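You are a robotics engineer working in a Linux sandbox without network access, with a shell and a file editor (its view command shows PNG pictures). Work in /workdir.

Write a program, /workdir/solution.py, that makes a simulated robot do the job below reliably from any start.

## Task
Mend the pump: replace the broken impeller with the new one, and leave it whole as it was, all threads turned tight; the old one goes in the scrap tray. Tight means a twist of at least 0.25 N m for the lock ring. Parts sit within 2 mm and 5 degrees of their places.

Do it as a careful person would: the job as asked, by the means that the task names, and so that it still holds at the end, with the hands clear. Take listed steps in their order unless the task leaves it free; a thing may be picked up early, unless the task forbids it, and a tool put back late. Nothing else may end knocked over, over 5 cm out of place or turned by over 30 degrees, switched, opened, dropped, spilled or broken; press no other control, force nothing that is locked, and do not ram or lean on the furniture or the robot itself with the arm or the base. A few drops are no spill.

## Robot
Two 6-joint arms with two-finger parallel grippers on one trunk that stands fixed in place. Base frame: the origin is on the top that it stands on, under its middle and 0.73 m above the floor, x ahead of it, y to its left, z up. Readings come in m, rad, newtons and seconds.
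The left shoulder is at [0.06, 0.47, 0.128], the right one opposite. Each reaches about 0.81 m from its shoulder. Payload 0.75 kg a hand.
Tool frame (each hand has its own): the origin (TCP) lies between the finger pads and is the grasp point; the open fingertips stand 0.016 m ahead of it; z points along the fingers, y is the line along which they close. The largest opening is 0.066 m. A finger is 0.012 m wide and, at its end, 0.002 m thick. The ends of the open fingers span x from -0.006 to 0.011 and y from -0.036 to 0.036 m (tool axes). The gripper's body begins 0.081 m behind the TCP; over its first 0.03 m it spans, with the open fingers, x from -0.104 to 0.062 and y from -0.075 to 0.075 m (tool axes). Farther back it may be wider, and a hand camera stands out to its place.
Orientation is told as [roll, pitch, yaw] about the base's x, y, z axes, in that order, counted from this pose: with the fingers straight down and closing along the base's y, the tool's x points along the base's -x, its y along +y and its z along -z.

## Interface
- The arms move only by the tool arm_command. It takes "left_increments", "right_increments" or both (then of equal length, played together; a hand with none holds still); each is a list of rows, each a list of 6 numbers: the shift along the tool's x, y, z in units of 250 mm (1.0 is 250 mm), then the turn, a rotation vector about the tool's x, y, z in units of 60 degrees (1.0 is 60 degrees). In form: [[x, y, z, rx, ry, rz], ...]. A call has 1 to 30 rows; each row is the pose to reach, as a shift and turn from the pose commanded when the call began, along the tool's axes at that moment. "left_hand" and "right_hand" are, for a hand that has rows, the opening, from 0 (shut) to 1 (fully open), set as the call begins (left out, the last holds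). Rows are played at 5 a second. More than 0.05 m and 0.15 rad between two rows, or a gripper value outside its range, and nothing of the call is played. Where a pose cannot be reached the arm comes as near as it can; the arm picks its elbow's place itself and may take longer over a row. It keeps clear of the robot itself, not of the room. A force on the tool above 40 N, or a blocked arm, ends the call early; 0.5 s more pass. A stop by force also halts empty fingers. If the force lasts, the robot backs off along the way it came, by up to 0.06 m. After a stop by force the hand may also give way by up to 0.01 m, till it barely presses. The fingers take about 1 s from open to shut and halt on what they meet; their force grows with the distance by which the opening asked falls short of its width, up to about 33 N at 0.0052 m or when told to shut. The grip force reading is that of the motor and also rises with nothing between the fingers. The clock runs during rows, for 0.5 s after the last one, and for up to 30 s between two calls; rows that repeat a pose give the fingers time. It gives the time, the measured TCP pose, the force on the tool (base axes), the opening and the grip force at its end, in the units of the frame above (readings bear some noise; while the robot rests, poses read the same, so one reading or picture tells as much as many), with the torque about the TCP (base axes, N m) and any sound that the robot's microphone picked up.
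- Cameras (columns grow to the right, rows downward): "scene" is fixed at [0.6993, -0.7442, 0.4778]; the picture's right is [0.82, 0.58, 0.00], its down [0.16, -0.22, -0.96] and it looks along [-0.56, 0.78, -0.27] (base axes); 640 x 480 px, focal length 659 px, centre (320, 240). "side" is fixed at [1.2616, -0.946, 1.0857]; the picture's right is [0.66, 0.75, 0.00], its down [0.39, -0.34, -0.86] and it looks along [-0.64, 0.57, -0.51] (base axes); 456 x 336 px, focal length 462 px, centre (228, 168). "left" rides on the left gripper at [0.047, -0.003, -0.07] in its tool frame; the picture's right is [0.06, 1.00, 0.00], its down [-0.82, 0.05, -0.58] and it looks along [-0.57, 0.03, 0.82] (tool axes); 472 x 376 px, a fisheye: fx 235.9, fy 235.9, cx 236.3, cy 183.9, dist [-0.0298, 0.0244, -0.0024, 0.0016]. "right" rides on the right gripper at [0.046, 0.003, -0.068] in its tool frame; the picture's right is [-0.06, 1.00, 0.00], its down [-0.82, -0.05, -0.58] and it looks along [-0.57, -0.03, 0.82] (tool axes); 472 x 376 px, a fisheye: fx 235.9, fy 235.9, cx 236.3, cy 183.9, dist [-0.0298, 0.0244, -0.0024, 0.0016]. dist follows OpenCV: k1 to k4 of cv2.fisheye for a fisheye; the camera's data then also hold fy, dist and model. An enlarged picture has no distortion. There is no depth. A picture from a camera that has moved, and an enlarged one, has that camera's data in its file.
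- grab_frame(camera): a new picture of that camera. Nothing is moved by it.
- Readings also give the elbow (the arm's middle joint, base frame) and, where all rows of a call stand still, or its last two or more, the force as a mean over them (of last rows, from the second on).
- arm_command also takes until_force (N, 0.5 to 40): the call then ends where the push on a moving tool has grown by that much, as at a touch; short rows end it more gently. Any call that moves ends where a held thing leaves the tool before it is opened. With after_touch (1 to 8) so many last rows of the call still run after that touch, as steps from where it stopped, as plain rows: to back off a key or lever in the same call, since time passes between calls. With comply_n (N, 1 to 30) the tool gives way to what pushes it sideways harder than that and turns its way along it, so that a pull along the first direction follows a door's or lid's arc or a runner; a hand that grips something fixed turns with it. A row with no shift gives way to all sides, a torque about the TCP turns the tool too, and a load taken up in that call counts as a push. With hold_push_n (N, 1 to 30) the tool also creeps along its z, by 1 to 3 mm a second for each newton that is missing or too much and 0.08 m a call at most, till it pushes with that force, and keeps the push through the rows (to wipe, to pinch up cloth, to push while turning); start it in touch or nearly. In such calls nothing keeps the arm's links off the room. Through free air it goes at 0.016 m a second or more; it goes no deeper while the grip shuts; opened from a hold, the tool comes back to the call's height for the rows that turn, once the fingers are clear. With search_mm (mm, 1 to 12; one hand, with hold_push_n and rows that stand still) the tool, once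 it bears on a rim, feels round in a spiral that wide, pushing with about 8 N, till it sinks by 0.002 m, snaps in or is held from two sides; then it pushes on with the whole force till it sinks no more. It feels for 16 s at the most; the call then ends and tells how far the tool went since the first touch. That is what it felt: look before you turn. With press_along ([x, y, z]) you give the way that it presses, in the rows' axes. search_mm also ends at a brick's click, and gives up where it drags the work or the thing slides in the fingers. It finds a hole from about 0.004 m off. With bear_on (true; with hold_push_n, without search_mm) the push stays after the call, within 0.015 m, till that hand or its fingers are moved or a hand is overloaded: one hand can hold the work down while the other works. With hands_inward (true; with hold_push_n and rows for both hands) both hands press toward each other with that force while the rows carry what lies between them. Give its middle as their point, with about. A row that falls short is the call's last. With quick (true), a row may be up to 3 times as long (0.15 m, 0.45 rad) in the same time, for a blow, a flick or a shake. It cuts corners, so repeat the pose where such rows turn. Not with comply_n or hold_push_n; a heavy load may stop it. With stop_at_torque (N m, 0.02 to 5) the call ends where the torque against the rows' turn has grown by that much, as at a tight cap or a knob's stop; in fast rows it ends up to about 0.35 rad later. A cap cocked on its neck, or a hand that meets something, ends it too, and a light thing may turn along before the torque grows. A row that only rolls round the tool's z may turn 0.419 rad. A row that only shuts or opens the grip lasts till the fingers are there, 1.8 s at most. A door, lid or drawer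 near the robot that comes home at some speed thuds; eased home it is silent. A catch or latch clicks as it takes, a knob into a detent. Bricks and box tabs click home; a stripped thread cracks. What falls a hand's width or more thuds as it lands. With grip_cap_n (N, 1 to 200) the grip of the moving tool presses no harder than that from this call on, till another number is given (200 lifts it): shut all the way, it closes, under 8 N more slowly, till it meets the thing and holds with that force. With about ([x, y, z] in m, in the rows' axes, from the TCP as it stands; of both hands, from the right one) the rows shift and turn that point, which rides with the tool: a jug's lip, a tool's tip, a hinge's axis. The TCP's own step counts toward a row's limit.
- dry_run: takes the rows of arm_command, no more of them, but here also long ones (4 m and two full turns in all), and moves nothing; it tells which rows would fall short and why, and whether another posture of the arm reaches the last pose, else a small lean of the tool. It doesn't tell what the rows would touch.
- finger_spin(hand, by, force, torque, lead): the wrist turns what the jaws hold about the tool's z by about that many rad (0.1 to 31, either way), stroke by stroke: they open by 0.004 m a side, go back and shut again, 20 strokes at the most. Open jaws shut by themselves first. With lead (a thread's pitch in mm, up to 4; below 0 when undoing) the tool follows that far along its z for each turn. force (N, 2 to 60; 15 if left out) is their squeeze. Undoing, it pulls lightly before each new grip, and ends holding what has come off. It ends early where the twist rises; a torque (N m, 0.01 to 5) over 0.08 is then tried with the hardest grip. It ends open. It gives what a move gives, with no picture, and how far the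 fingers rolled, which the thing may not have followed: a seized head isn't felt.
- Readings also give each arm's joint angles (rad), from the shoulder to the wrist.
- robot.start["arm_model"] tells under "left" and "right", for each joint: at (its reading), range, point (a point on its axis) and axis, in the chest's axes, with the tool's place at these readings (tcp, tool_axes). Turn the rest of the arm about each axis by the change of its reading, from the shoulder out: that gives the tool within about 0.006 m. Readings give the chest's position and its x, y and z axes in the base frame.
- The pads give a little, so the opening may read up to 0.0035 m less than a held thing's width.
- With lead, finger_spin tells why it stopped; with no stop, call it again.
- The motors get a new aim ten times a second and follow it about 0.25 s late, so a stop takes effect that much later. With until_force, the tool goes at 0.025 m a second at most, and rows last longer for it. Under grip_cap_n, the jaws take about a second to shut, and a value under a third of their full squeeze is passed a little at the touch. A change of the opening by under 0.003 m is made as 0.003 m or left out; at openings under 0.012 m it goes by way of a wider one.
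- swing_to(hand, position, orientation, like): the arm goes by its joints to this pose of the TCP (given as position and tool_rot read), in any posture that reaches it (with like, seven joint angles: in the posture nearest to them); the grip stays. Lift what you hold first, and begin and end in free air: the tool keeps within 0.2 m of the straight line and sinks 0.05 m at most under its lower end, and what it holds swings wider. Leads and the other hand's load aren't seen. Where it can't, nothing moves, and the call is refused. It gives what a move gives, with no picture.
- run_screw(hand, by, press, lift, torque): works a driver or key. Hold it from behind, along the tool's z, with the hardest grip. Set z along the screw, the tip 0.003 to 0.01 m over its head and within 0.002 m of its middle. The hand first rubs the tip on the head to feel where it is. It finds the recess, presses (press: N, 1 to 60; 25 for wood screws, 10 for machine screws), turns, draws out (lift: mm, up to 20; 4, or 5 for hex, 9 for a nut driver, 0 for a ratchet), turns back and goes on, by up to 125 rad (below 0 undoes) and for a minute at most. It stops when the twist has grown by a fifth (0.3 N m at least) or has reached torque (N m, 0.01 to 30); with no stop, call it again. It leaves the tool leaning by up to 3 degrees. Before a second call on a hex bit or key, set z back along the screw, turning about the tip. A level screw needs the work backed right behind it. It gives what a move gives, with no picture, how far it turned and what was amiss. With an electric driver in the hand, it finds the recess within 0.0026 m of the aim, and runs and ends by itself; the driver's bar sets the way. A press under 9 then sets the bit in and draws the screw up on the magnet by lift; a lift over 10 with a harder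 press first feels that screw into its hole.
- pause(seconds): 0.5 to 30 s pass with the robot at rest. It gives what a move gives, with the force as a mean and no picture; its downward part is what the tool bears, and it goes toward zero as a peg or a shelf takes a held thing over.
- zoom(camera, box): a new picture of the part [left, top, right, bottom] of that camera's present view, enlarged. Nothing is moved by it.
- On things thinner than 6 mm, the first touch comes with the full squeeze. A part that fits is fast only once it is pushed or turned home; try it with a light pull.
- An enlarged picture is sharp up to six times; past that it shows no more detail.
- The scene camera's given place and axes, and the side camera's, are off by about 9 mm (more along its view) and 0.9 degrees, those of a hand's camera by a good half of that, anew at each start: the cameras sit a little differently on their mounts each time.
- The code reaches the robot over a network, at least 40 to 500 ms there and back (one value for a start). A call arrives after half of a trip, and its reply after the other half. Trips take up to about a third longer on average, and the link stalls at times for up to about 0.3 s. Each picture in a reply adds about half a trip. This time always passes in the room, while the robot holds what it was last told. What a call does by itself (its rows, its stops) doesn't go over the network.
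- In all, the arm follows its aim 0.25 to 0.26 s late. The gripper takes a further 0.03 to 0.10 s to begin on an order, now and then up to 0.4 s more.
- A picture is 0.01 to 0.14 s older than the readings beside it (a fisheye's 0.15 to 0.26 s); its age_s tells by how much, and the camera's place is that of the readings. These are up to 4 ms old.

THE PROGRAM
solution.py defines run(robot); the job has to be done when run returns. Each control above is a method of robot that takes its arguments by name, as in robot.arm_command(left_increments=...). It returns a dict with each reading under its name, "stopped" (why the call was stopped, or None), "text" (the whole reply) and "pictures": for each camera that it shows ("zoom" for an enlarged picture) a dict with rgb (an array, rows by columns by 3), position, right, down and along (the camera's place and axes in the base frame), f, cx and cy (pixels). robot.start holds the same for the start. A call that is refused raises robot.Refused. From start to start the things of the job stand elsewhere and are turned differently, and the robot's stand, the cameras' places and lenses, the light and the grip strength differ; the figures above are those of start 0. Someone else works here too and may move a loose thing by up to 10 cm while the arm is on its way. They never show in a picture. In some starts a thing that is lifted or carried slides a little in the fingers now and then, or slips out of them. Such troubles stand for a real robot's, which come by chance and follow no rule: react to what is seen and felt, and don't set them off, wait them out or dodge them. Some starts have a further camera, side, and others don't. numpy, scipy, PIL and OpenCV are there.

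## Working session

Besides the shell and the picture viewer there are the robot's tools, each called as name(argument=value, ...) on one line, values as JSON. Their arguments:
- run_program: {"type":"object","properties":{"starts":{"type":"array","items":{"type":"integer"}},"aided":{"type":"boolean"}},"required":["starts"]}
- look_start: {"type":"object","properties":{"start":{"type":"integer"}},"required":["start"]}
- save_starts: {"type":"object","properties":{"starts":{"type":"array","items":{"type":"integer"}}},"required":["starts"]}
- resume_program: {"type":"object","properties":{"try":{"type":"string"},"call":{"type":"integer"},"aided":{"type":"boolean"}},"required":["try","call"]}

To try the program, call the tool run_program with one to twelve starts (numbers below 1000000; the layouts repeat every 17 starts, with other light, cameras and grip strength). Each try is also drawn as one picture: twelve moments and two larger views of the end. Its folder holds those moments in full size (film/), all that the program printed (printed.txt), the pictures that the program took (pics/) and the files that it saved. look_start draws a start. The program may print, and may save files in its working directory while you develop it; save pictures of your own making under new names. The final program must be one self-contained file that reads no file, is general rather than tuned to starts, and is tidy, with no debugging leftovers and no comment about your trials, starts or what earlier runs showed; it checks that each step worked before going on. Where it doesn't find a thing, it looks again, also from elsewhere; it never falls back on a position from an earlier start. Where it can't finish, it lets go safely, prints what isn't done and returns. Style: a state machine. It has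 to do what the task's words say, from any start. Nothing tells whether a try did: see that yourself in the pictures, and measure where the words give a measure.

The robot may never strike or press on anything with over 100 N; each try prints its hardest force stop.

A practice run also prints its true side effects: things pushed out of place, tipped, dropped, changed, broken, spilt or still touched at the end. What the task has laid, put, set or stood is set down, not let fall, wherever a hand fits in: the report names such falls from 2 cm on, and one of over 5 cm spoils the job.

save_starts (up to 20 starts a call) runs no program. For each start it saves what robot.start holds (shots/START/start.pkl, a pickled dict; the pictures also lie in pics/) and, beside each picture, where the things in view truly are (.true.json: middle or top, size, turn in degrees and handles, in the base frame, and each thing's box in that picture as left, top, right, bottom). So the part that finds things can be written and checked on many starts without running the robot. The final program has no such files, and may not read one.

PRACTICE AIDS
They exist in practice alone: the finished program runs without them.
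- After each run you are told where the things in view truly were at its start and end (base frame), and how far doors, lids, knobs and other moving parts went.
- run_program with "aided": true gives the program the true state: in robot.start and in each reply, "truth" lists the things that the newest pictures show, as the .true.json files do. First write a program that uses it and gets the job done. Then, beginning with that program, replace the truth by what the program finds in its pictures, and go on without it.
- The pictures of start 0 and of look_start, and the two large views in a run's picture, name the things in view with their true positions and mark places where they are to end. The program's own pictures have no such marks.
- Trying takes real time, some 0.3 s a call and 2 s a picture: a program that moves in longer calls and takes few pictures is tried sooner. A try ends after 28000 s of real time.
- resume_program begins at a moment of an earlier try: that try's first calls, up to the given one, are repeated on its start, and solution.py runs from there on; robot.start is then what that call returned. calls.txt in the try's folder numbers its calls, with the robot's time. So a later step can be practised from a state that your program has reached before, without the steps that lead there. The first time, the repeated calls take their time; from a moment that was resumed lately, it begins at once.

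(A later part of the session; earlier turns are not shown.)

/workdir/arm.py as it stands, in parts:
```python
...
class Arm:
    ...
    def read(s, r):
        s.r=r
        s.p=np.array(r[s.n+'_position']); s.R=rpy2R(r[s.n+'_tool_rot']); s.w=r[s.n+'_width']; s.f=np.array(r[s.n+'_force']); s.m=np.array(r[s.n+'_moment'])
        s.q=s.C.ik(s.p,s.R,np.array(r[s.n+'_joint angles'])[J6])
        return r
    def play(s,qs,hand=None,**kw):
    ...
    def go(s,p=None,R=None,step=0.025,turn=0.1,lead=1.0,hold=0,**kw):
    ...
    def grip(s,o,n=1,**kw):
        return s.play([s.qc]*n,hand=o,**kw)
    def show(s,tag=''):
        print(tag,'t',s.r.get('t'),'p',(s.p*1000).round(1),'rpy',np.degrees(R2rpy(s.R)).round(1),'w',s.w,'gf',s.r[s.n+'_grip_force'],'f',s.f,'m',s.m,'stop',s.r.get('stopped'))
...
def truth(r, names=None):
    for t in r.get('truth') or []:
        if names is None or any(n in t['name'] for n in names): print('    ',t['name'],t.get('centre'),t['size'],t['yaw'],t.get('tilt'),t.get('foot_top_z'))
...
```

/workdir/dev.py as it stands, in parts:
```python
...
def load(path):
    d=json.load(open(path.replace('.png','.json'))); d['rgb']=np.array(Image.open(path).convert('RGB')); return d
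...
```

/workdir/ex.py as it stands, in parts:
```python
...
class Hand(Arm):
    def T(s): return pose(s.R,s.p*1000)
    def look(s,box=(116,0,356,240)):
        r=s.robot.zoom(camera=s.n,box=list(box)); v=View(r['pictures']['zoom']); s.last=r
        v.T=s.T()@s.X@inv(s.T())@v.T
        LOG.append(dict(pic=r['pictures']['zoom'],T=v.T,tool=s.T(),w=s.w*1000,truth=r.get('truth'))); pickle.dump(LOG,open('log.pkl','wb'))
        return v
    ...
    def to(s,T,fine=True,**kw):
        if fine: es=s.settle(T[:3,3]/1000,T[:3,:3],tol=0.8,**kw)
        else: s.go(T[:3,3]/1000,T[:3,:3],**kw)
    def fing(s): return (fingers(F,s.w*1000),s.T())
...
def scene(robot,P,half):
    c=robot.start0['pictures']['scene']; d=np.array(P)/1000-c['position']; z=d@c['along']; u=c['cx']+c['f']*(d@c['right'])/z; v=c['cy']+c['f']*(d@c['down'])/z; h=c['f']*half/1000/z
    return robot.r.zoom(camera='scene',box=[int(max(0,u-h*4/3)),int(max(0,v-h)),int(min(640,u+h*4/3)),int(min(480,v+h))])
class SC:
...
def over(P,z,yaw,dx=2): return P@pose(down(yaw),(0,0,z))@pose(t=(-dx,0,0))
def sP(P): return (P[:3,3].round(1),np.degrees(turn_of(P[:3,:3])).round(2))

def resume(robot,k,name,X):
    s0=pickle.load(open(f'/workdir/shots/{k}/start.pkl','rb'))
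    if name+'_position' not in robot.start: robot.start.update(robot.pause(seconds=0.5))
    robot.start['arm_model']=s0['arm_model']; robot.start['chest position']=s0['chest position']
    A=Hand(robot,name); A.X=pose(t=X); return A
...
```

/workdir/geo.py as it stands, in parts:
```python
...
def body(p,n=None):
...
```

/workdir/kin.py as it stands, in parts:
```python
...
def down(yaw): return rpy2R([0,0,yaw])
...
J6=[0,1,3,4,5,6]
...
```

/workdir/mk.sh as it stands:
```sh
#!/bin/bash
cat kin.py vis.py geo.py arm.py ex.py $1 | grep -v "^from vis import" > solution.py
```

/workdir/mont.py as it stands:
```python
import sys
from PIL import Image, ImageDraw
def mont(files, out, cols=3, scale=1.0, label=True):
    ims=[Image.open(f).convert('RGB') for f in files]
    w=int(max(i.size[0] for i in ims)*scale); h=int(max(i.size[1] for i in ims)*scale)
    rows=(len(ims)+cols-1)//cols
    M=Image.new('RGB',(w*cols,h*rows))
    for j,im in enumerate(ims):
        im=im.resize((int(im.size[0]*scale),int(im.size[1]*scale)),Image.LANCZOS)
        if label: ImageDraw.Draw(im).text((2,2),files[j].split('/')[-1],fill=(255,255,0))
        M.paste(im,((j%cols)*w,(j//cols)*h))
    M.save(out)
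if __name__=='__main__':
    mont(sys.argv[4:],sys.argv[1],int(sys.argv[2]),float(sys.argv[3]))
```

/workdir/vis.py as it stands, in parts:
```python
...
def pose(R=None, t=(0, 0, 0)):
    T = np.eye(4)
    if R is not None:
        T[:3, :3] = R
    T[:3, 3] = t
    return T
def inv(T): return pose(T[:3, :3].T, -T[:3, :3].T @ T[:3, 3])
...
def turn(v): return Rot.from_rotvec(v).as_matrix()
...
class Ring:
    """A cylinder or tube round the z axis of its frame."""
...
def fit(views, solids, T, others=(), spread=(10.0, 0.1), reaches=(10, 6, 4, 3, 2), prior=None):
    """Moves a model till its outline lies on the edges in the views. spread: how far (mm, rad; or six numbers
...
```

View /tmp/a.png

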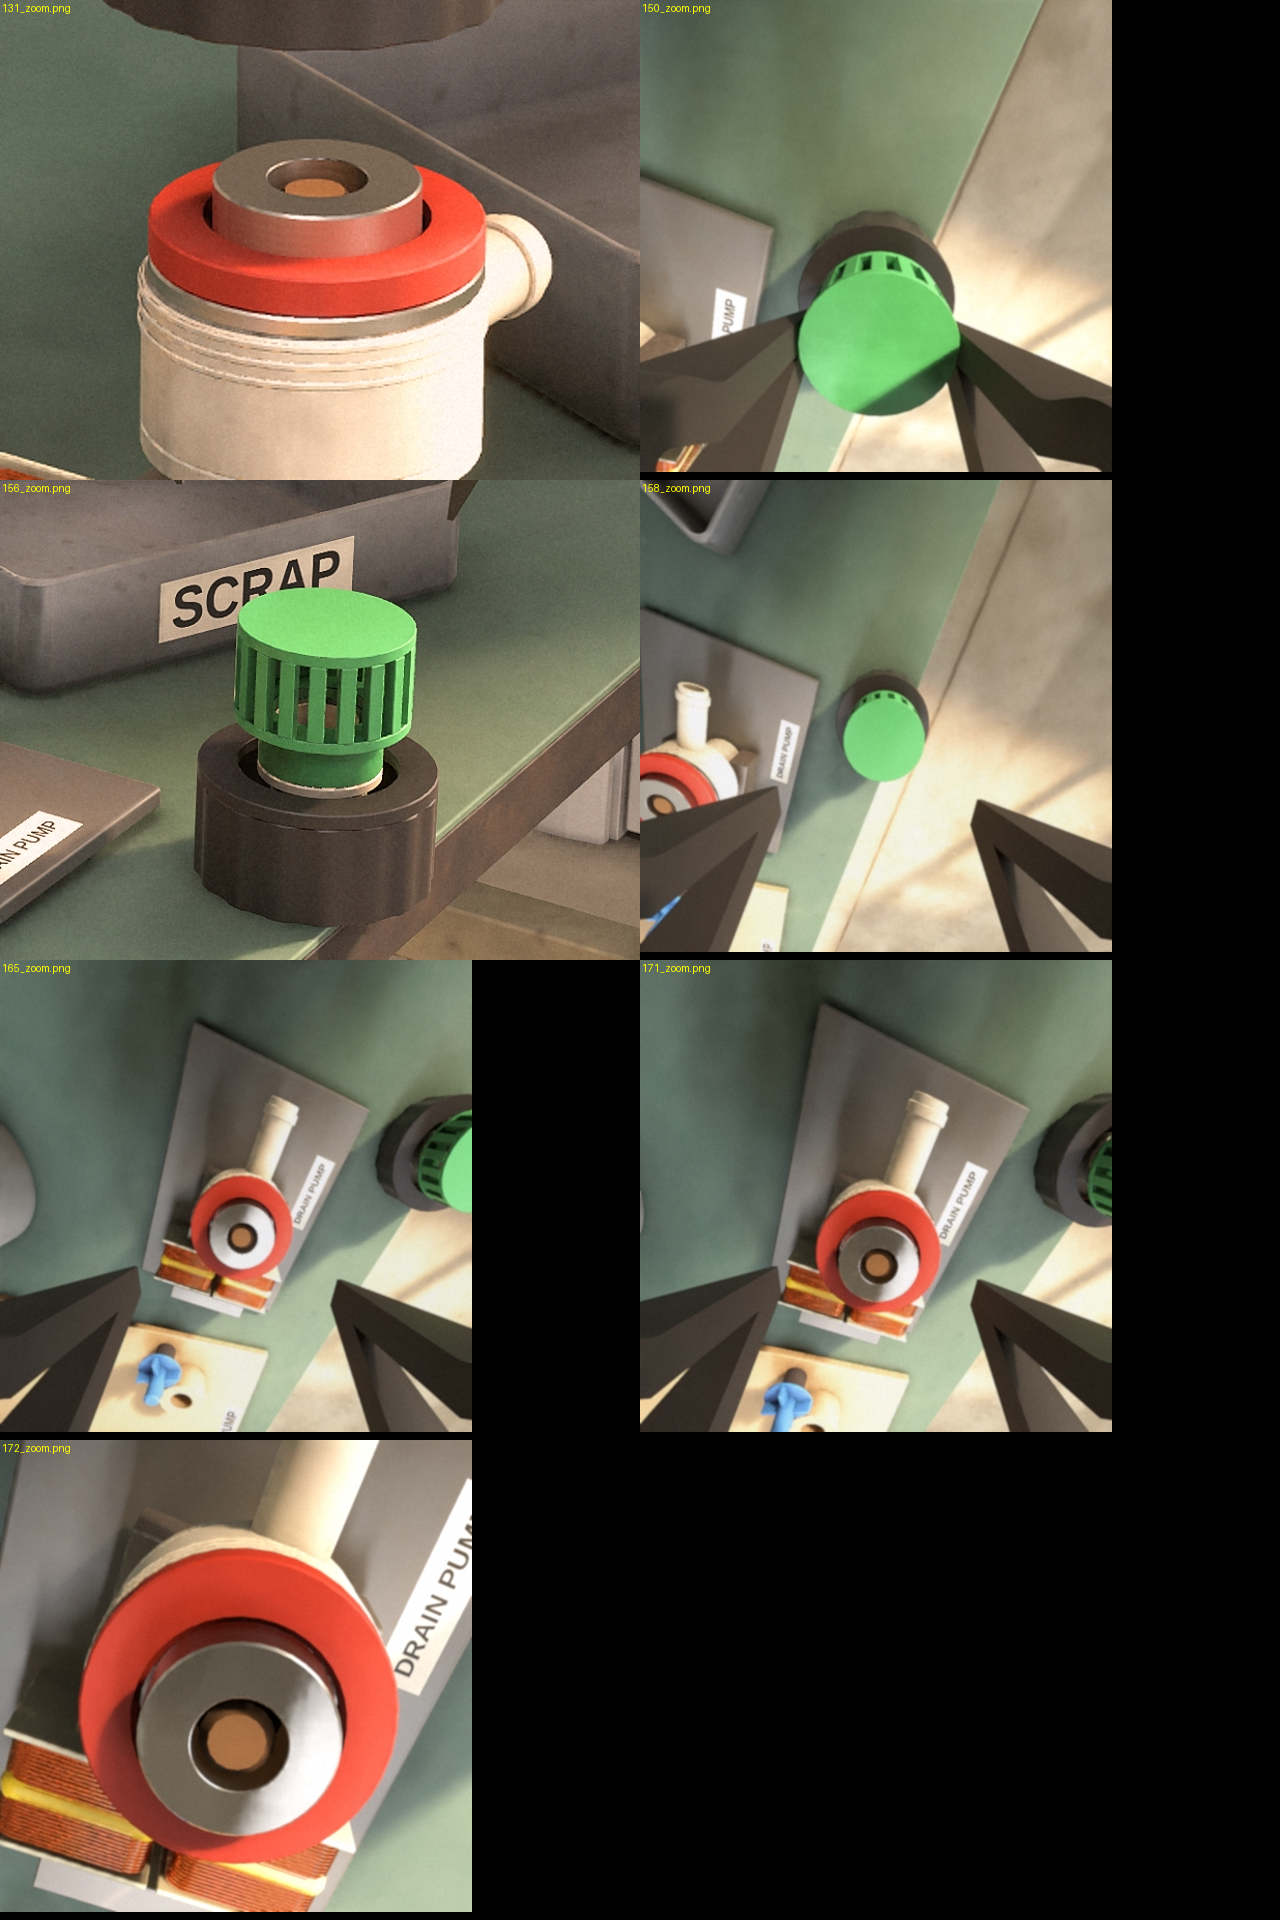

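```bash
cd /workdir && tail -3 runs/013_start0/calls.txt; cat >> geo.py <<'E'
RED=(205,60,45); STEEL=(140,135,130); BROWN=(170,110,65); BLUE=(95,150,225); SHADE=(50,35,25)
def plate(z=0):
    return [Ring(STEEL,25,z+75,z+78),Ring(RED,25,z+78,z+84,17),Ring(STEEL,15.3,z+78,z+90,7.3),Ring(SHADE,7.2,z+78,z+80,use=False)]
E
cat > e11.py <<'E'
def run(robot):
    A=resume(robot,0,'left',(3.8,0.3,-10)); sc=SC(robot,0); yaw=-1.28
    P=pose(turn(np.radians([0.38,-1.71,-1.19])),(189.4,46.9,-2.3))
    S=body(G)+[Ring(CREAM,25.8,66,75)]+plate()+[Ring(BROWN,4.7,80,88)]
    for z in (125,112):
        A.to(over(P,z,yaw,3),step=0.005); P,sh=fit([A.look()],S,P,[A.fing()],spread=(5,0.03)); print(z,sP(P),sh)
    A.grip(0.65,n=2)
    A.to(over(P,101.5,yaw,3),step=0.003); P,sh=fit([A.look()],S,P,[A.fing()],spread=(5,0.03)); print(sP(P),sh,(inv(P)@A.T()@[3,0,16,1]).round(1))
    scene(sc,(185,50,85),35)
    A.grip(0,n=3); A.show('grip'); A.look(); scene(sc,(185,50,85),35)
    for z in (108,116,125,140,170):
        A.to(over(P,z,yaw,3),step=0.003,fine=False); A.show(z); A.look()
        truth(scene(sc,(185,50,max(85,z-35)),50),['plate','seal','broken'])
    Q=P@pose(t=(92,-20,0))
    A.to(over(Q,150,yaw,3),step=0.01,fine=False)
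    for z in (60,40,33,29):
        A.to(over(Q,z,yaw,3),step=0.004,fine=False); A.show(z)
        truth(scene(sc,(277,30,20),40),['plate','seal','broken'])
    A.grip(0.65,n=2); A.to(over(Q,60,yaw,3),step=0.005,fine=False); A.look(); truth(scene(sc,(277,30,20),40),['plate','seal','broken'])
    A.to(over(Q,150,yaw,3),step=0.01,fine=False)
    A.to(over(P,130,yaw,3),step=0.01); A.look(); A.look((176,60,296,180)); scene(sc,(185,50,75),35)
E
./mk.sh e11.py
```

```text
143 154.4 s arm_command
144 154.5 s zoom
145 154.7 s zoom
```

resume_program(try="runs/013_start0", call=145, aided=true)

```text
start 0: the program ran to its end; ended at 210 s after 60 calls; force stops 0; side effects: none; picture: runs/014_start0/film.png
truly, at the start (base frame, m): new impeller middle [0.167, -0.095, 0.041], turned 113.0 degrees; pump cover middle [0.185, 0.05, 0.105], turned 90.0 degrees; slip ring middle [0.185, 0.05, 0.09], turned 90.0 degrees; lock ring middle [0.185, 0.05, 0.082], turned 90.0 degrees; inlet strainer middle [0.185, 0.05, 0.133], turned 90.0 degrees; scrap tray top [0.151, 0.262, 0.004], turned 66.0 degrees; scrap tray middle [0.151, 0.262, 0.018], turned 66.0 degrees; pump body middle [0.185, 0.05, 0.038], turned 90.0 degrees; pump parts board middle [0.13, -0.212, 0.019], turned 95.0 degrees
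truly, at the end (base frame, m): new impeller middle [0.167, -0.095, 0.041], turned 113.0 degrees; wear plate middle [0.278, 0.025, 0.01], turned 92.0 degrees; sealing ring middle [0.278, 0.025, 0.011], turned 93.0 degrees; pump cover middle [0.288, 0.118, 0.021], turned 91.0 degrees; lock ring middle [0.288, 0.117, 0.015], turned -25.0 degrees; inlet strainer middle [0.288, 0.118, 0.049], turned 91.0 degrees; broken impeller middle [0.186, 0.05, 0.056], turned 90.0 degrees; scrap tray top [0.151, 0.262, 0.004], turned 66.0 degrees; pump body middle [0.186, 0.049, 0.038], turned 90.0 degrees; scrap tray middle [0.151, 0.262, 0.018], turned 66.0 degrees; pump parts board middle [0.13, -0.212, 0.019], turned 95.0 degrees; pump leaflet middle [-0.182, 0.064, 0.133], turned 97.0 degrees
.085, 0.099]
     broken impeller [0.186, 0.05, 0.056] [0.036, 0.036, 0.064] 90.0 0 [0.024, 0.088]
125 t 177.0 p [185.   43.  124.1] rpy [  1.6  -1.  -75.2] w 0.0303 gf 33.0 f [ 0.3  0.2 -5.2] m [-0.13 -0.12 -0.05] stop None
     wear plate [0.184, 0.05, 0.105] [0.05, 0.05, 0.02] 92.0 8 [0.09, 0.119]
     sealing ring [0.183, 0.051, 0.106] [0.05, 0.05, 0.006] 92.0 8 [0.098, 0.113]
     broken impeller [0.186, 0.05, 0.056] [0.036, 0.036, 0.064] 90.0 0 [0.024, 0.088]
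140 t 179.0 p [185.5  44.3 138.2] rpy [  1.3  -1.1 -75.2] w 0.0303 gf 33.0 f [-1.3 -1.2 -6. ] m [-0.11 -0.12  0.  ] stop None
     wear plate [0.184, 0.052, 0.119] [0.05, 0.05, 0.02] 92.0 8 [0.104, 0.133]
     sealing ring [0.184, 0.052, 0.119] [0.05, 0.05, 0.006] 92.0 8 [0.112, 0.127]
     broken impeller [0.186, 0.05, 0.056] [0.036, 0.036, 0.064] 90.0 0 [0.024, 0.088]
170 t 182.2 p [183.9  44.  168.7] rpy [  1.3  -1.  -75.4] w 0.0303 gf 32.7 f [ 0.3 -0.1 -5.9] m [-0.15 -0.02  0.03] stop None
     wear plate [0.183, 0.051, 0.149] [0.05, 0.05, 0.02] 91.0 8 [0.135, 0.163]
     sealing ring [0.182, 0.052, 0.15] [0.05, 0.05, 0.006] 91.0 8 [0.143, 0.157]
     broken impeller [0.186, 0.05, 0.056] [0.036, 0.036, 0.064] 90.0 0 [0.024, 0.088]
60 t 190.8 p [278.7  17.4  63.5] rpy [  1.   -1.9 -74.8] w 0.0303 gf 33.2 f [ 0.1 -1.   1.8] m [0.13 0.12 0.02] stop None
     wear plate [0.278, 0.024, 0.043] [0.05, 0.05, 0.02] 92.0 9 [0.029, 0.058]
     sealing ring [0.277, 0.025, 0.044] [0.05, 0.05, 0.006] 92.0 9 [0.037, 0.052]
40 t 192.8 p [280.9  19.9  41.5] rpy [  1.8  -1.  -75.4] w 0.0303 gf 33.2 f [-0.1 -1.2  1.2] m [0.12 0.12 0.05] stop None
     wear plate [0.28, 0.027, 0.021] [0.05, 0.05, 0.02] 92.0 8 [0.007, 0.036]
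     sealing ring [0.28, 0.027, 0.022] [0.05, 0.05, 0.006] 92.0 8 [0.015, 0.03]
33 t 194.0 p [279.4  19.7  34. ] rpy [  1.3  -0.6 -75.3] w 0.0303 gf 32.8 f [ 0.8 -1.5  2.2] m [0.17 0.   0.02] stop None
     wear plate [0.278, 0.026, 0.014] [0.05, 0.05, 0.02] 92.0 8 [0.0, 0.028]
     sealing ring [0.278, 0.027, 0.015] [0.05, 0.05, 0.006] 92.0 8 [0.008, 0.022]
29 t 195.0 p [279.3  18.2  31. ] rpy [  1.2  -1.2 -75.3] w 0.0303 gf 32.5 f [ 0.9 -3.4  4.4] m [0.17 0.12 0.04] stop None
     wear plate [0.278, 0.025, 0.011] [0.05, 0.05, 0.02] 92.0 4 [-0.001, 0.023]
     sealing ring [0.278, 0.026, 0.012] [0.05, 0.05, 0.006] 92.0 4 [0.007, 0.017]
     wear plate [0.278, 0.025, 0.01] [0.05, 0.05, 0.02] 92.0 0 [0.0, 0.02]
     sealing ring [0.278, 0.025, 0.011] [0.05, 0.05, 0.006] 93.0 0 [0.008, 0.014]
```

```bash
cd /workdir/runs/014_start0; head -22 printed.txt; cd pics; ls *.png | tr '\n' ' '; F=$(ls *.png); set -- $F; python3 /workdir/mont.py /tmp/a.png 3 0.8 $4 $5 $6 $7 $8 $9 ${15} ${16} ${17} $(ls *.png | tail -6) 
```

```text
125 (array([190. ,  46.3,  -1.8]), array([-0.24, -1.88, -1.55])) 0.5756401419639587
112 (array([189.5,  46. ,  -1.6]), array([-0.3 , -1.87, -1.7 ])) 0.5608534812927246
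(array([188.8,  45.1,  -1.4]), array([-0.57, -1.67, -1.89])) 0.5046551823616028 [-0.3 -0.  84.9  1. ]
grip t 171.4 p [186.7  41.5 100.1] rpy [  1.4  -1.3 -75.1] w 0.0303 gf 33.1 f [-0.2  0.4  0.5] m [-0.11 -0.09 -0.02] stop None
108 t 173.0 p [186.9  43.7 102.4] rpy [  1.4  -0.6 -75.1] w 0.0303 gf 32.7 f [ 1.  -1.5 -5.9] m [-0.28 -0.07  0.  ] stop None
     wear plate [0.186, 0.051, 0.083] [0.05, 0.05, 0.02] 92.0 6 [0.069, 0.096]
     sealing ring [0.185, 0.052, 0.084] [0.05, 0.05, 0.006] 92.0 6 [0.077, 0.09]
     broken impeller [0.185, 0.05, 0.056] [0.036, 0.036, 0.064] 90.0 0 [0.024, 0.088]
116 t 175.0 p [186.   45.2 109.9] rpy [  1.4   0.1 -75.3] w 0.0303 gf 33.0 f [ 1.  -0.9 -5.6] m [-0.14 -0.09 -0.01] stop None
     wear plate [0.185, 0.052, 0.091] [0.05, 0.05, 0.02] 91.0 7 [0.078, 0.105]
     sealing ring [0.184, 0.053, 0.092] [0.05, 0.05, 0.006] 92.0 7 [0.085, 0.099]
     broken impeller [0.186, 0.05, 0.056] [0.036, 0.036, 0.064] 90.0 0 [0.024, 0.088]
125 t 177.0 p [185.   43.  124.1] rpy [  1.6  -1.  -75.2] w 0.0303 gf 33.0 f [ 0.3  0.2 -5.2] m [-0.13 -0.12 -0.05] stop None
     wear plate [0.184, 0.05, 0.105] [0.05, 0.05, 0.02] 92.0 8 [0.09, 0.119]
     sealing ring [0.183, 0.051, 0.106] [0.05, 0.05, 0.006] 92.0 8 [0.098, 0.113]
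     broken impeller [0.186, 0.05, 0.056] [0.036, 0.036, 0.064] 90.0 0 [0.024, 0.088]
140 t 179.0 p [185.5  44.3 138.2] rpy [  1.3  -1.1 -75.2] w 0.0303 gf 33.0 f [-1.3 -1.2 -6. ] m [-0.11 -0.12  0.  ] stop None
     wear plate [0.184, 0.052, 0.119] [0.05, 0.05, 0.02] 92.0 8 [0.104, 0.133]
     sealing ring [0.184, 0.052, 0.119] [0.05, 0.05, 0.006] 92.0 8 [0.112, 0.127]
     broken impeller [0.186, 0.05, 0.056] [0.036, 0.036, 0.064] 90.0 0 [0.024, 0.088]
170 t 182.2 p [183.9  44.  168.7] rpy [  1.3  -1.  -75.4] w 0.0303 gf 32.7 f [ 0.3 -0.1 -5.9] m [-0.15 -0.02  0.03] stop None
     wear plate [0.183, 0.051, 0.149] [0.05, 0.05, 0.02] 91.0 8 [0.135, 0.163]
174_zoom.png 182_zoom.png 187_zoom.png 194_zoom.png 195_zoom.png 197_zoom.png 198_zoom.png 200_zoom.png 201_zoom.png 204_zoom.png 205_zoom.png 207_zoom.png 208_zoom.png 210_zoom.png 211_zoom.png 213_zoom.png 214_zoom.png 218_zoom.png 220_zoom.png 222_zoom.png 224_zoom.png 228_zoom.png 229_zoom.png 238_zoom.png 239_zoom.png 240_zoom.png 
```

View /tmp/a.png

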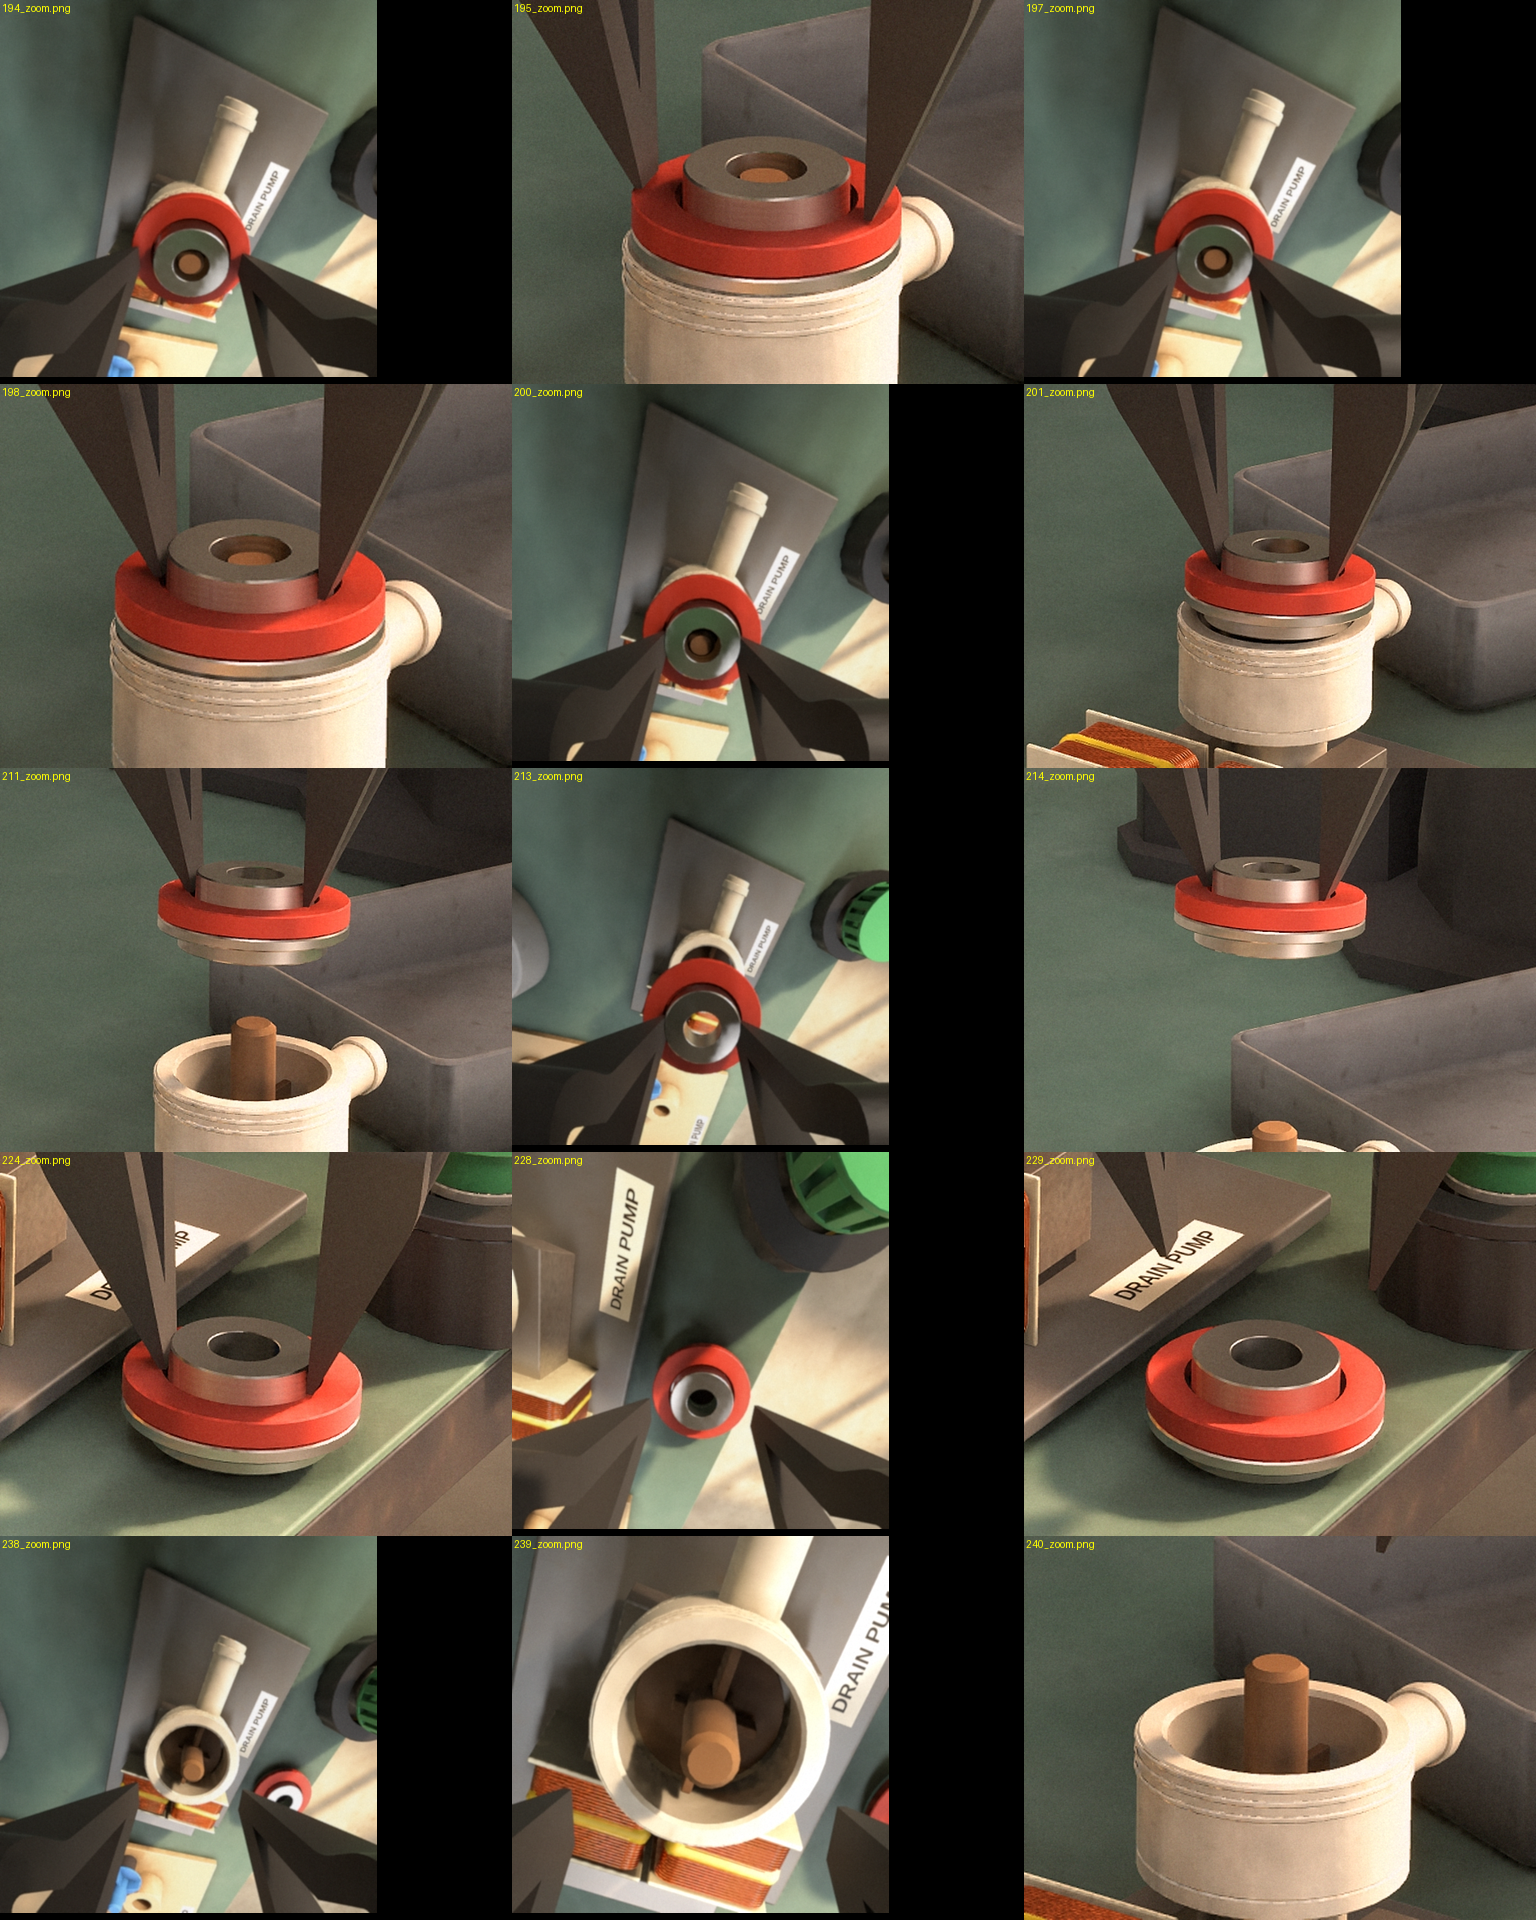

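```bash
cd /workdir
tail -1 runs/014_start0/calls.txt
cat > e12.py <<'E'
def run(robot):
    A=Hand(robot,'left'); yaw=-1.28
    A.go([0.22,0.15,0.26],down(-0.9)); A.go([0.185,0.05,0.21],down(yaw),hold=1)
    log=[]
    for d,n in ((1,22),(-1,30),(1,30),(-1,6),(1,6)):
        for k in range(n):
            A.play([A.qc+d*np.array([0.7,1.5,0.8,0.7,0.8,0.8])*1e-3]); log.append(np.r_[A.qc,A.q,A.f,A.m])
    for k in range(3):
        A.play([A.qc]*10); log.append(np.r_[A.qc,A.q,A.f,A.m])
    np.save('log.npy',log)
E
./mk.sh e12.py
```

```text
205 209.7 s zoom
```

run_program(starts=[0], aided=true)

```text
start 0: the program ran to its end; ended at 91 s after 99 calls; force stops 0; side effects: none; picture: runs/015_start0/film.png
truly, at the start (base frame, m): new impeller middle [0.167, -0.095, 0.041], turned 113.0 degrees; pump cover middle [0.185, 0.05, 0.105], turned 90.0 degrees; slip ring middle [0.185, 0.05, 0.09], turned 90.0 degrees; lock ring middle [0.185, 0.05, 0.082], turned 90.0 degrees; inlet strainer middle [0.185, 0.05, 0.133], turned 90.0 degrees; scrap tray top [0.151, 0.262, 0.004], turned 66.0 degrees; scrap tray middle [0.151, 0.262, 0.018], turned 66.0 degrees; pump body middle [0.185, 0.05, 0.038], turned 90.0 degrees; pump parts board middle [0.13, -0.212, 0.019], turned 95.0 degrees
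truly, at the end (base frame, m): new impeller middle [0.167, -0.095, 0.041], turned 113.0 degrees; pump cover middle [0.185, 0.05, 0.105], turned 90.0 degrees; slip ring middle [0.185, 0.05, 0.09], turned 90.0 degrees; lock ring middle [0.185, 0.05, 0.082], turned 90.0 degrees; inlet strainer middle [0.185, 0.05, 0.133], turned 90.0 degrees; scrap tray top [0.151, 0.262, 0.004], turned 66.0 degrees; pump body middle [0.185, 0.05, 0.038], turned 90.0 degrees; scrap tray middle [0.151, 0.262, 0.018], turned 66.0 degrees; pump parts board middle [0.13, -0.212, 0.019], turned 95.0 degrees; pump leaflet middle [-0.182, 0.064, 0.133], turned 97.0 degrees
```

```bash
cd /workdir; python3 -c "
import numpy as np
np.set_printoptions(suppress=True,linewidth=200,precision=1)
L=np.load('runs/015_start0/log.npy')
for i,l in enumerate(L): print(i,'q',(l[6:12]-L[0,6:12])*1e3,' off',(l[:6]-l[6:12])*1e3)
"
```

```text
0 q [0. 0. 0. 0. 0. 0.]  off [-1.3  5.6 -8.3 13.7 -3.  -3.6]
1 q [ 1.8 -0.  -0.3  0.  -2.7 -0.2]  off [-2.4  7.1 -7.1 14.4  0.5 -2.7]
2 q [ 1.2 -1.3  1.9  4.  -5.6 -0.6]  off [-1.1  9.9 -8.5 11.1  4.2 -1.4]
3 q [ 2.8  6.3 -1.2  4.   1.   1. ]  off [-2.   3.8 -4.6 11.9 -1.5 -2.2]
4 q [ 4.6  8.5 -3.1  4.   2.7  2.7]  off [-3.1  3.1 -2.  12.5 -2.4 -3.1]
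5 q [ 5.6  8.7 -3.2  4.   2.5  3.7]  off [-3.4  4.3 -1.1 13.2 -1.4 -3.3]
6 q [ 5.3  8.1  1.4  4.  -3.5  3.4]  off [-2.4  6.5 -4.9 13.9  5.3 -2.3]
7 q [ 6.  12.   1.8  4.   3.2  5.1]  off [-2.4  4.1 -4.5 14.6 -0.6 -3.1]
8 q [ 6.9 13.   0.9  6.   3.1  4.1]  off [-2.6  4.5 -2.8 13.3  0.4 -1.3]
9 q [ 7.  13.4  0.7  6.   2.9  4.2]  off [-2.   5.7 -1.8 14.   1.3 -0.6]
10 q [ 8.3 20.1 -0.7  6.   7.6  4.5]  off [-2.6  0.4  0.5 14.8 -2.6 -0.1]
11 q [10.  19.   0.7  6.   7.4  6.1]  off [-3.6  3.1 -0.1 15.4 -1.6 -0.9]
12 q [10.1 18.2  4.8  6.1  2.1  7.3]  off [-3.   5.4 -3.5 16.1  4.6 -1.3]
13 q [ 9.5 22.2  2.7 11.1  7.2  6.8]  off [-1.7  2.9 -0.5 11.8  0.2 -0.1]
14 q [ 9.5 22.2  3.3 11.1  6.5  6.8]  off [-1.   4.4 -0.4 12.5  1.7  0.7]
15 q [ 9.7 25.7  3.2 11.1 10.1  7. ]  off [-0.5  2.3  0.5 13.2 -1.   1.3]
16 q [10.9 27.4  1.4 11.1 12.2  8.2]  off [-1.   2.1  3.1 13.8 -2.3  0.9]
17 q [12.4 26.7  3.2 11.2 11.2  9.7]  off [-1.8  4.3  2.2 14.4 -0.5  0.2]
18 q [13.1 26.5  6.6 14.4  9.  13.6]  off [-1.8  6.1 -0.4 11.9  2.5 -2.8]
19 q [12.3 30.9  5.1 16.4 11.  12.9]  off [-0.3  3.2  1.8 10.7  1.3 -1.3]
20 q [12.1 32.5  5.3 16.4 13.3 12.7]  off [ 0.6  3.1  2.5 11.3 -0.2 -0.3]
21 q [12.8 32.8  7.9 16.5 14.3 13.4]  off [ 0.6  4.2  0.7 12.  -0.5 -0.2]
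22 q [14.2 35.2  8.1 16.6 14.7 14.8]  off [-1.5  0.3 -0.3 11.2 -1.6 -2.4]
23 q [14.5 34.3 10.7 15.6  9.1 15. ]  off [-2.5 -0.2 -3.7 11.5  3.2 -3.5]
24 q [14.1 34.3 11.  16.5  8.7 14.6]  off [-2.8 -1.7 -4.8  9.8  2.7 -3.8]
25 q [13.8 34.4 10.5 16.5  9.1 14.4]  off [-3.2 -3.3 -5.2  9.1  1.5 -4.4]
26 q [13.7 35.1  9.1 16.5 11.7 14.3]  off [-3.8 -5.6 -4.6  8.4 -1.9 -5.1]
27 q [13.7 35.9  7.9 16.6 11.1 15.3]  off [-4.5 -7.9 -4.2  7.7 -2.1 -6.9]
28 q [12.5 36.9  5.2 16.5 13.  14.1]  off [ -4.  -10.3  -2.2   7.   -4.7  -6.5]
29 q [11.3 36.6  3.2 16.4 15.2 12.9]  off [ -3.5 -11.6  -1.1   6.4  -7.7  -6.1]
30 q [12.2 36.2  3.9 12.5  7.  14.6]  off [ -5.1 -12.6  -2.5   9.7  -0.3  -8.6]
31 q [12.2 36.2  3.9 12.5  7.  14.6]  off [ -5.8 -14.1  -3.3   9.   -1.1  -9.4]
32 q [11.8 35.6  1.4 12.4  9.  13.2]  off [ -6.1 -15.   -1.7   8.3  -4.   -8.8]
33 q [ 9.6 35.   1.1 11.3  5.9 12. ]  off [ -4.6 -15.9  -2.2   8.7  -1.7  -8.4]
34 q [ 9.4 35.5  0.1 11.3  6.5 11.8]  off [ -5.1 -17.9  -2.    8.   -3.   -9. ]
35 q [ 9.4 35.5 -0.3  9.3  6.8 11.7]  off [ -5.8 -19.5  -2.3   9.3  -4.2  -9.7]
36 q [ 9.  34.2  1.6  9.3  4.3 11.3]  off [ -6.1 -19.7  -5.    8.7  -2.4 -10.1]
37 q [ 9.4 35.1 -0.8  5.   2.7  4.5]  off [ -7.2 -22.   -3.5  12.3  -1.7  -4.1]
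38 q [ 8.5 33.8  0.4  5.9  0.8  3.7]  off [ -7.  -22.2  -5.5  10.6  -0.6  -4.1]
39 q [ 8.1 34.  -3.2  5.9  4.3  3.2]  off [ -7.3 -23.9  -2.7   9.9  -4.8  -4.4]
40 q [ 5.  34.4 -3.9  5.8  1.5  0.2]  off [ -4.9 -25.8  -2.8   9.3  -2.9  -2.2]
41 q [ 4.5 34.2 -4.3  5.8  2.1 -0.3]  off [ -5.1 -27.1  -3.2   8.6  -4.3  -2.5]
42 q [ 3.6 33.  -3.8  4.7  0.9 -2.2]  off [ -4.9 -27.4  -4.4   9.   -3.8  -1.4]
43 q [ 2.6 33.5 -5.9  4.7  2.4 -3.3]  off [ -4.6 -29.4  -3.1   8.3  -6.2  -1.1]
44 q [ 2.8 32.5 -5.3  4.8 -6.2 -3. ]  off [ -5.5 -29.9  -4.6   7.5   1.6  -2.2]
45 q [ 2.9 31.3 -4.6  4.8 -7.7 -1.9]  off [ -6.3 -30.3  -6.1   6.8   2.4  -4.1]
46 q [ 2.6 31.3 -7.1  1.8 -3.2 -3.3]  off [ -6.7 -31.7  -4.3   9.2  -3.   -3.5]
47 q [ 2.8 31.  -7.7 -2.2 -5.3 -2.2]  off [ -7.6 -32.9  -4.6  12.4  -1.6  -5.4]
48 q [ 2.3 30.7 -8.6 -1.2 -6.1 -2.6]  off [ -7.8 -34.1  -4.5  10.7  -1.7  -5.8]
49 q [ 1.3 30.1 -9.1 -1.2 -7.1 -3.6]  off [ -7.5 -35.   -4.8  10.   -1.5  -5.6]
50 q [ 1.  28.  -8.6 -1.1 -7.4 -4. ]  off [ -7.9 -34.4  -6.    9.3  -2.   -6. ]
51 q [ -1.1  28.4 -13.3  -1.1  -6.2  -6.1]  off [ -6.5 -36.3  -2.2   8.6  -4.   -4.7]
52 q [ -1.3  28.9 -15.3  -1.1  -4.6  -4.3]  off [ -5.6 -35.3   0.7   9.3  -4.8  -5.7]
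53 q [ -1.   25.8 -13.5  -1.  -10.4  -3.9]  off [ -5.2 -30.8  -0.3   9.9   1.8  -5.3]
54 q [ -0.2  26.5 -13.8  -3.1  -6.7  -4.2]  off [ -5.3 -30.    0.8  12.6  -1.   -4.2]
55 q [ -0.2  25.3 -12.8  -3.1  -6.7  -4.2]  off [ -4.6 -27.3   0.5  13.3  -0.3  -3.4]
56 q [ -0.1  25.7 -13.3  -3.1  -6.5  -6.1]  off [ -4.  -26.1   1.8  14.    0.4  -0.7]
57 q [  0.9  24.9 -12.1   1.9  -5.8  -4. ]  off [ -4.3 -23.8   1.4   9.7   0.5  -2. ]
58 q [  1.2  24.1 -10.9  -0.1  -8.2  -3.7]  off [ -3.9 -21.5   1.   12.4   3.7  -1.5]
59 q [  1.2  25.6 -13.8   0.9  -0.8  -3.8]  off [ -3.2 -21.6   4.8  12.2  -2.9  -0.6]
60 q [  1.9  24.2 -11.7   0.9  -3.5  -3.1]  off [ -3.2 -18.6   3.4  12.8   0.6  -0.6]
61 q [ 3.1 23.5 -9.6  0.9 -2.9 -1.8]  off [ -3.7 -16.4   2.1  13.5   0.7  -1. ]
62 q [ 3.5 24.1 -9.7 -0.1  3.6 -1.5]  off [ -3.4 -15.5   3.1  15.3  -5.   -0.5]
63 q [  5.2  24.4 -10.9  -0.1   4.5   0.1]  off [ -4.4 -14.3   5.1  15.9  -5.1  -1.4]
64 q [ 4.4 23.6 -8.8  1.9  1.2 -0.5]  off [ -2.9 -12.1   3.7  14.6  -0.9   0.1]
65 q [ 4.6 23.5 -8.3  1.9  0.8 -0.3]  off [ -2.4 -10.4   4.   15.3   0.3   0.7]
66 q [ 5.5 23.1 -7.   1.9 -0.1  0.5]  off [-2.6 -8.5  3.5 16.   1.9  0.6]
67 q [ 5.8 22.8 -6.2  3.9  2.4  0.9]  off [-2.2 -6.7  3.5 14.7  0.2  1.1]
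68 q [ 5.9 23.8 -7.4  3.9  4.5  1. ]  off [-1.6 -6.3  5.5 15.4 -1.1  1.7]
69 q [ 6.7 23.  -5.5  6.1  3.5  8.9]  off [-1.7 -3.9  4.4 13.9  0.7 -5.3]
70 q [ 7.3 22.3  3.6  5.1  0.1  8.5]  off [-1.6 -1.8 -3.9 15.6  4.9 -4.1]
71 q [ 7.2 23.4  3.2  7.2  3.5  9.4]  off [-0.8 -1.3 -2.6 14.3  2.3 -4.3]
72 q [ 7.9 23.4  3.5  7.2  3.2 10.2]  off [-0.8  0.2 -2.1 15.   3.4 -4.2]
73 q [ 7.2 23.   4.8  9.2  2.3  9.5]  off [ 0.6  2.1 -2.7 13.7  5.1 -2.7]
74 q [ 8.2 24.5  3.3 11.2  9.2 10.6]  off [ 0.3  2.1 -0.4 12.3 -1.  -3. ]
75 q [10.5 25.6  3.4 11.4 12.  12.8]  off [-1.3  2.4  0.3 12.9 -2.9 -4.5]
76 q [12.5 25.5  3.7  9.4 11.9 14.8]  off [-2.6  4.1  0.9 15.5 -2.1 -5.6]
77 q [12.5 26.6  4.6 11.4  9.8 14.9]  off [-1.9  4.4  0.7 14.2  0.9 -4.9]
78 q [13.  27.3  6.4 14.5  8.4 15.5]  off [-1.7  5.3 -0.2 11.9  3.1 -4.7]
79 q [13.  27.2  7.2 14.4  9.6 13.5]  off [-1.   6.8 -0.2 12.6  2.6 -1.9]
80 q [13.2 28.2  9.1 14.4  9.7 13.7]  off [-0.5  7.3 -1.4 13.3  3.4 -1.3]
81 q [14.5 31.8  6.9 14.5 12.3 15. ]  off [-1.1  5.3  1.6 13.9  1.6 -1.8]
82 q [14.7 33.1  7.9 14.6 15.1 15.3]  off [-2.   2.5 -0.1 13.1 -2.  -2.9]
83 q [14.7 34.6  7.3 14.6 16.1 15.2]  off [-2.7 -0.5 -0.4 12.4 -3.8 -3.7]
84 q [14.4 35.3  6.5 14.6 12.2 14.9]  off [-3.1 -2.7 -0.4 11.8 -0.8 -4.2]
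85 q [14.4 35.3  6.5 14.6 12.2 14.9]  off [-3.8 -4.2 -1.2 11.1 -1.6 -5. ]
86 q [13.3 34.2  8.7 14.6 11.  14.8]  off [-3.4 -4.7 -4.2 10.4 -1.2 -5.6]
87 q [13.2 33.6  9.6 14.6  8.8 15.7]  off [-4.  -5.5 -5.9  9.7  0.3 -7.3]
88 q [13.1 34.9  7.3 14.5  6.9 14.6]  off [-3.2 -5.3 -2.7 10.4  3.  -5.4]
89 q [12.9 34.4  8.7 11.6  7.9 15.3]  off [-2.3 -3.3 -3.4 14.1  2.7 -5.3]
90 q [13.2 35.1  7.4 12.6 11.5 15.6]  off [-1.9 -2.6 -1.3 13.7 -0.1 -4.8]
91 q [12.8 35.1  8.1 13.6  9.9 15.3]  off [-0.8 -1.  -1.1 13.5  2.4 -3.7]
92 q [13.1 35.9  7.2 14.6 10.9 15.6]  off [-0.4 -0.3  0.5 13.1  2.2 -3.2]
93 q [13.7 35.3  9.2 14.6  9.5 16.2]  off [-0.3  1.8 -0.7 13.8  4.3 -3. ]
94 q [14.  35.9 10.4 14.7  9.8 16.5]  off [-0.6  1.2 -1.8 13.8  4.1 -3.3]
95 q [14.4 36.8 10.7 14.6 10.5 14.9]  off [-1.   0.2 -2.1 13.9  3.3 -1.7]
96 q [14.2 35.7 14.  16.6  8.3 14.8]  off [-0.8  1.3 -5.4 11.9  5.6 -1.6]
```

```bash
cd /workdir && cat > e12.py <<'E'
import time
def run(robot):
    A=Hand(robot,'left'); yaw=-1.28
    A.go([0.22,0.15,0.26],down(-0.9)); A.go([0.185,0.05,0.21],down(yaw),hold=1)
    log=[]; t0=time.time()
    def rec(): log.append(np.r_[A.qc,A.q,np.array(A.r['left_joint angles'])[J6],A.p,A.r['left_tool_rot'],A.r['t']])
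    print(A.r)
    for k in range(5):
        A.play([A.qc]); rec()
    for k in range(5):
        A.read(robot.pause(seconds=0.5)); rec()
    for d,n in ((1,20),(-1,25)):
        for k in range(n):
            A.play([A.qc+d*np.array([0.7,1.5,0.8,0.7,0.8,0.8])*1e-3]); rec()
    print(time.time()-t0)
    np.save('log.npy',log)
E
./mk.sh e12.py
```

```text
(no output)
```

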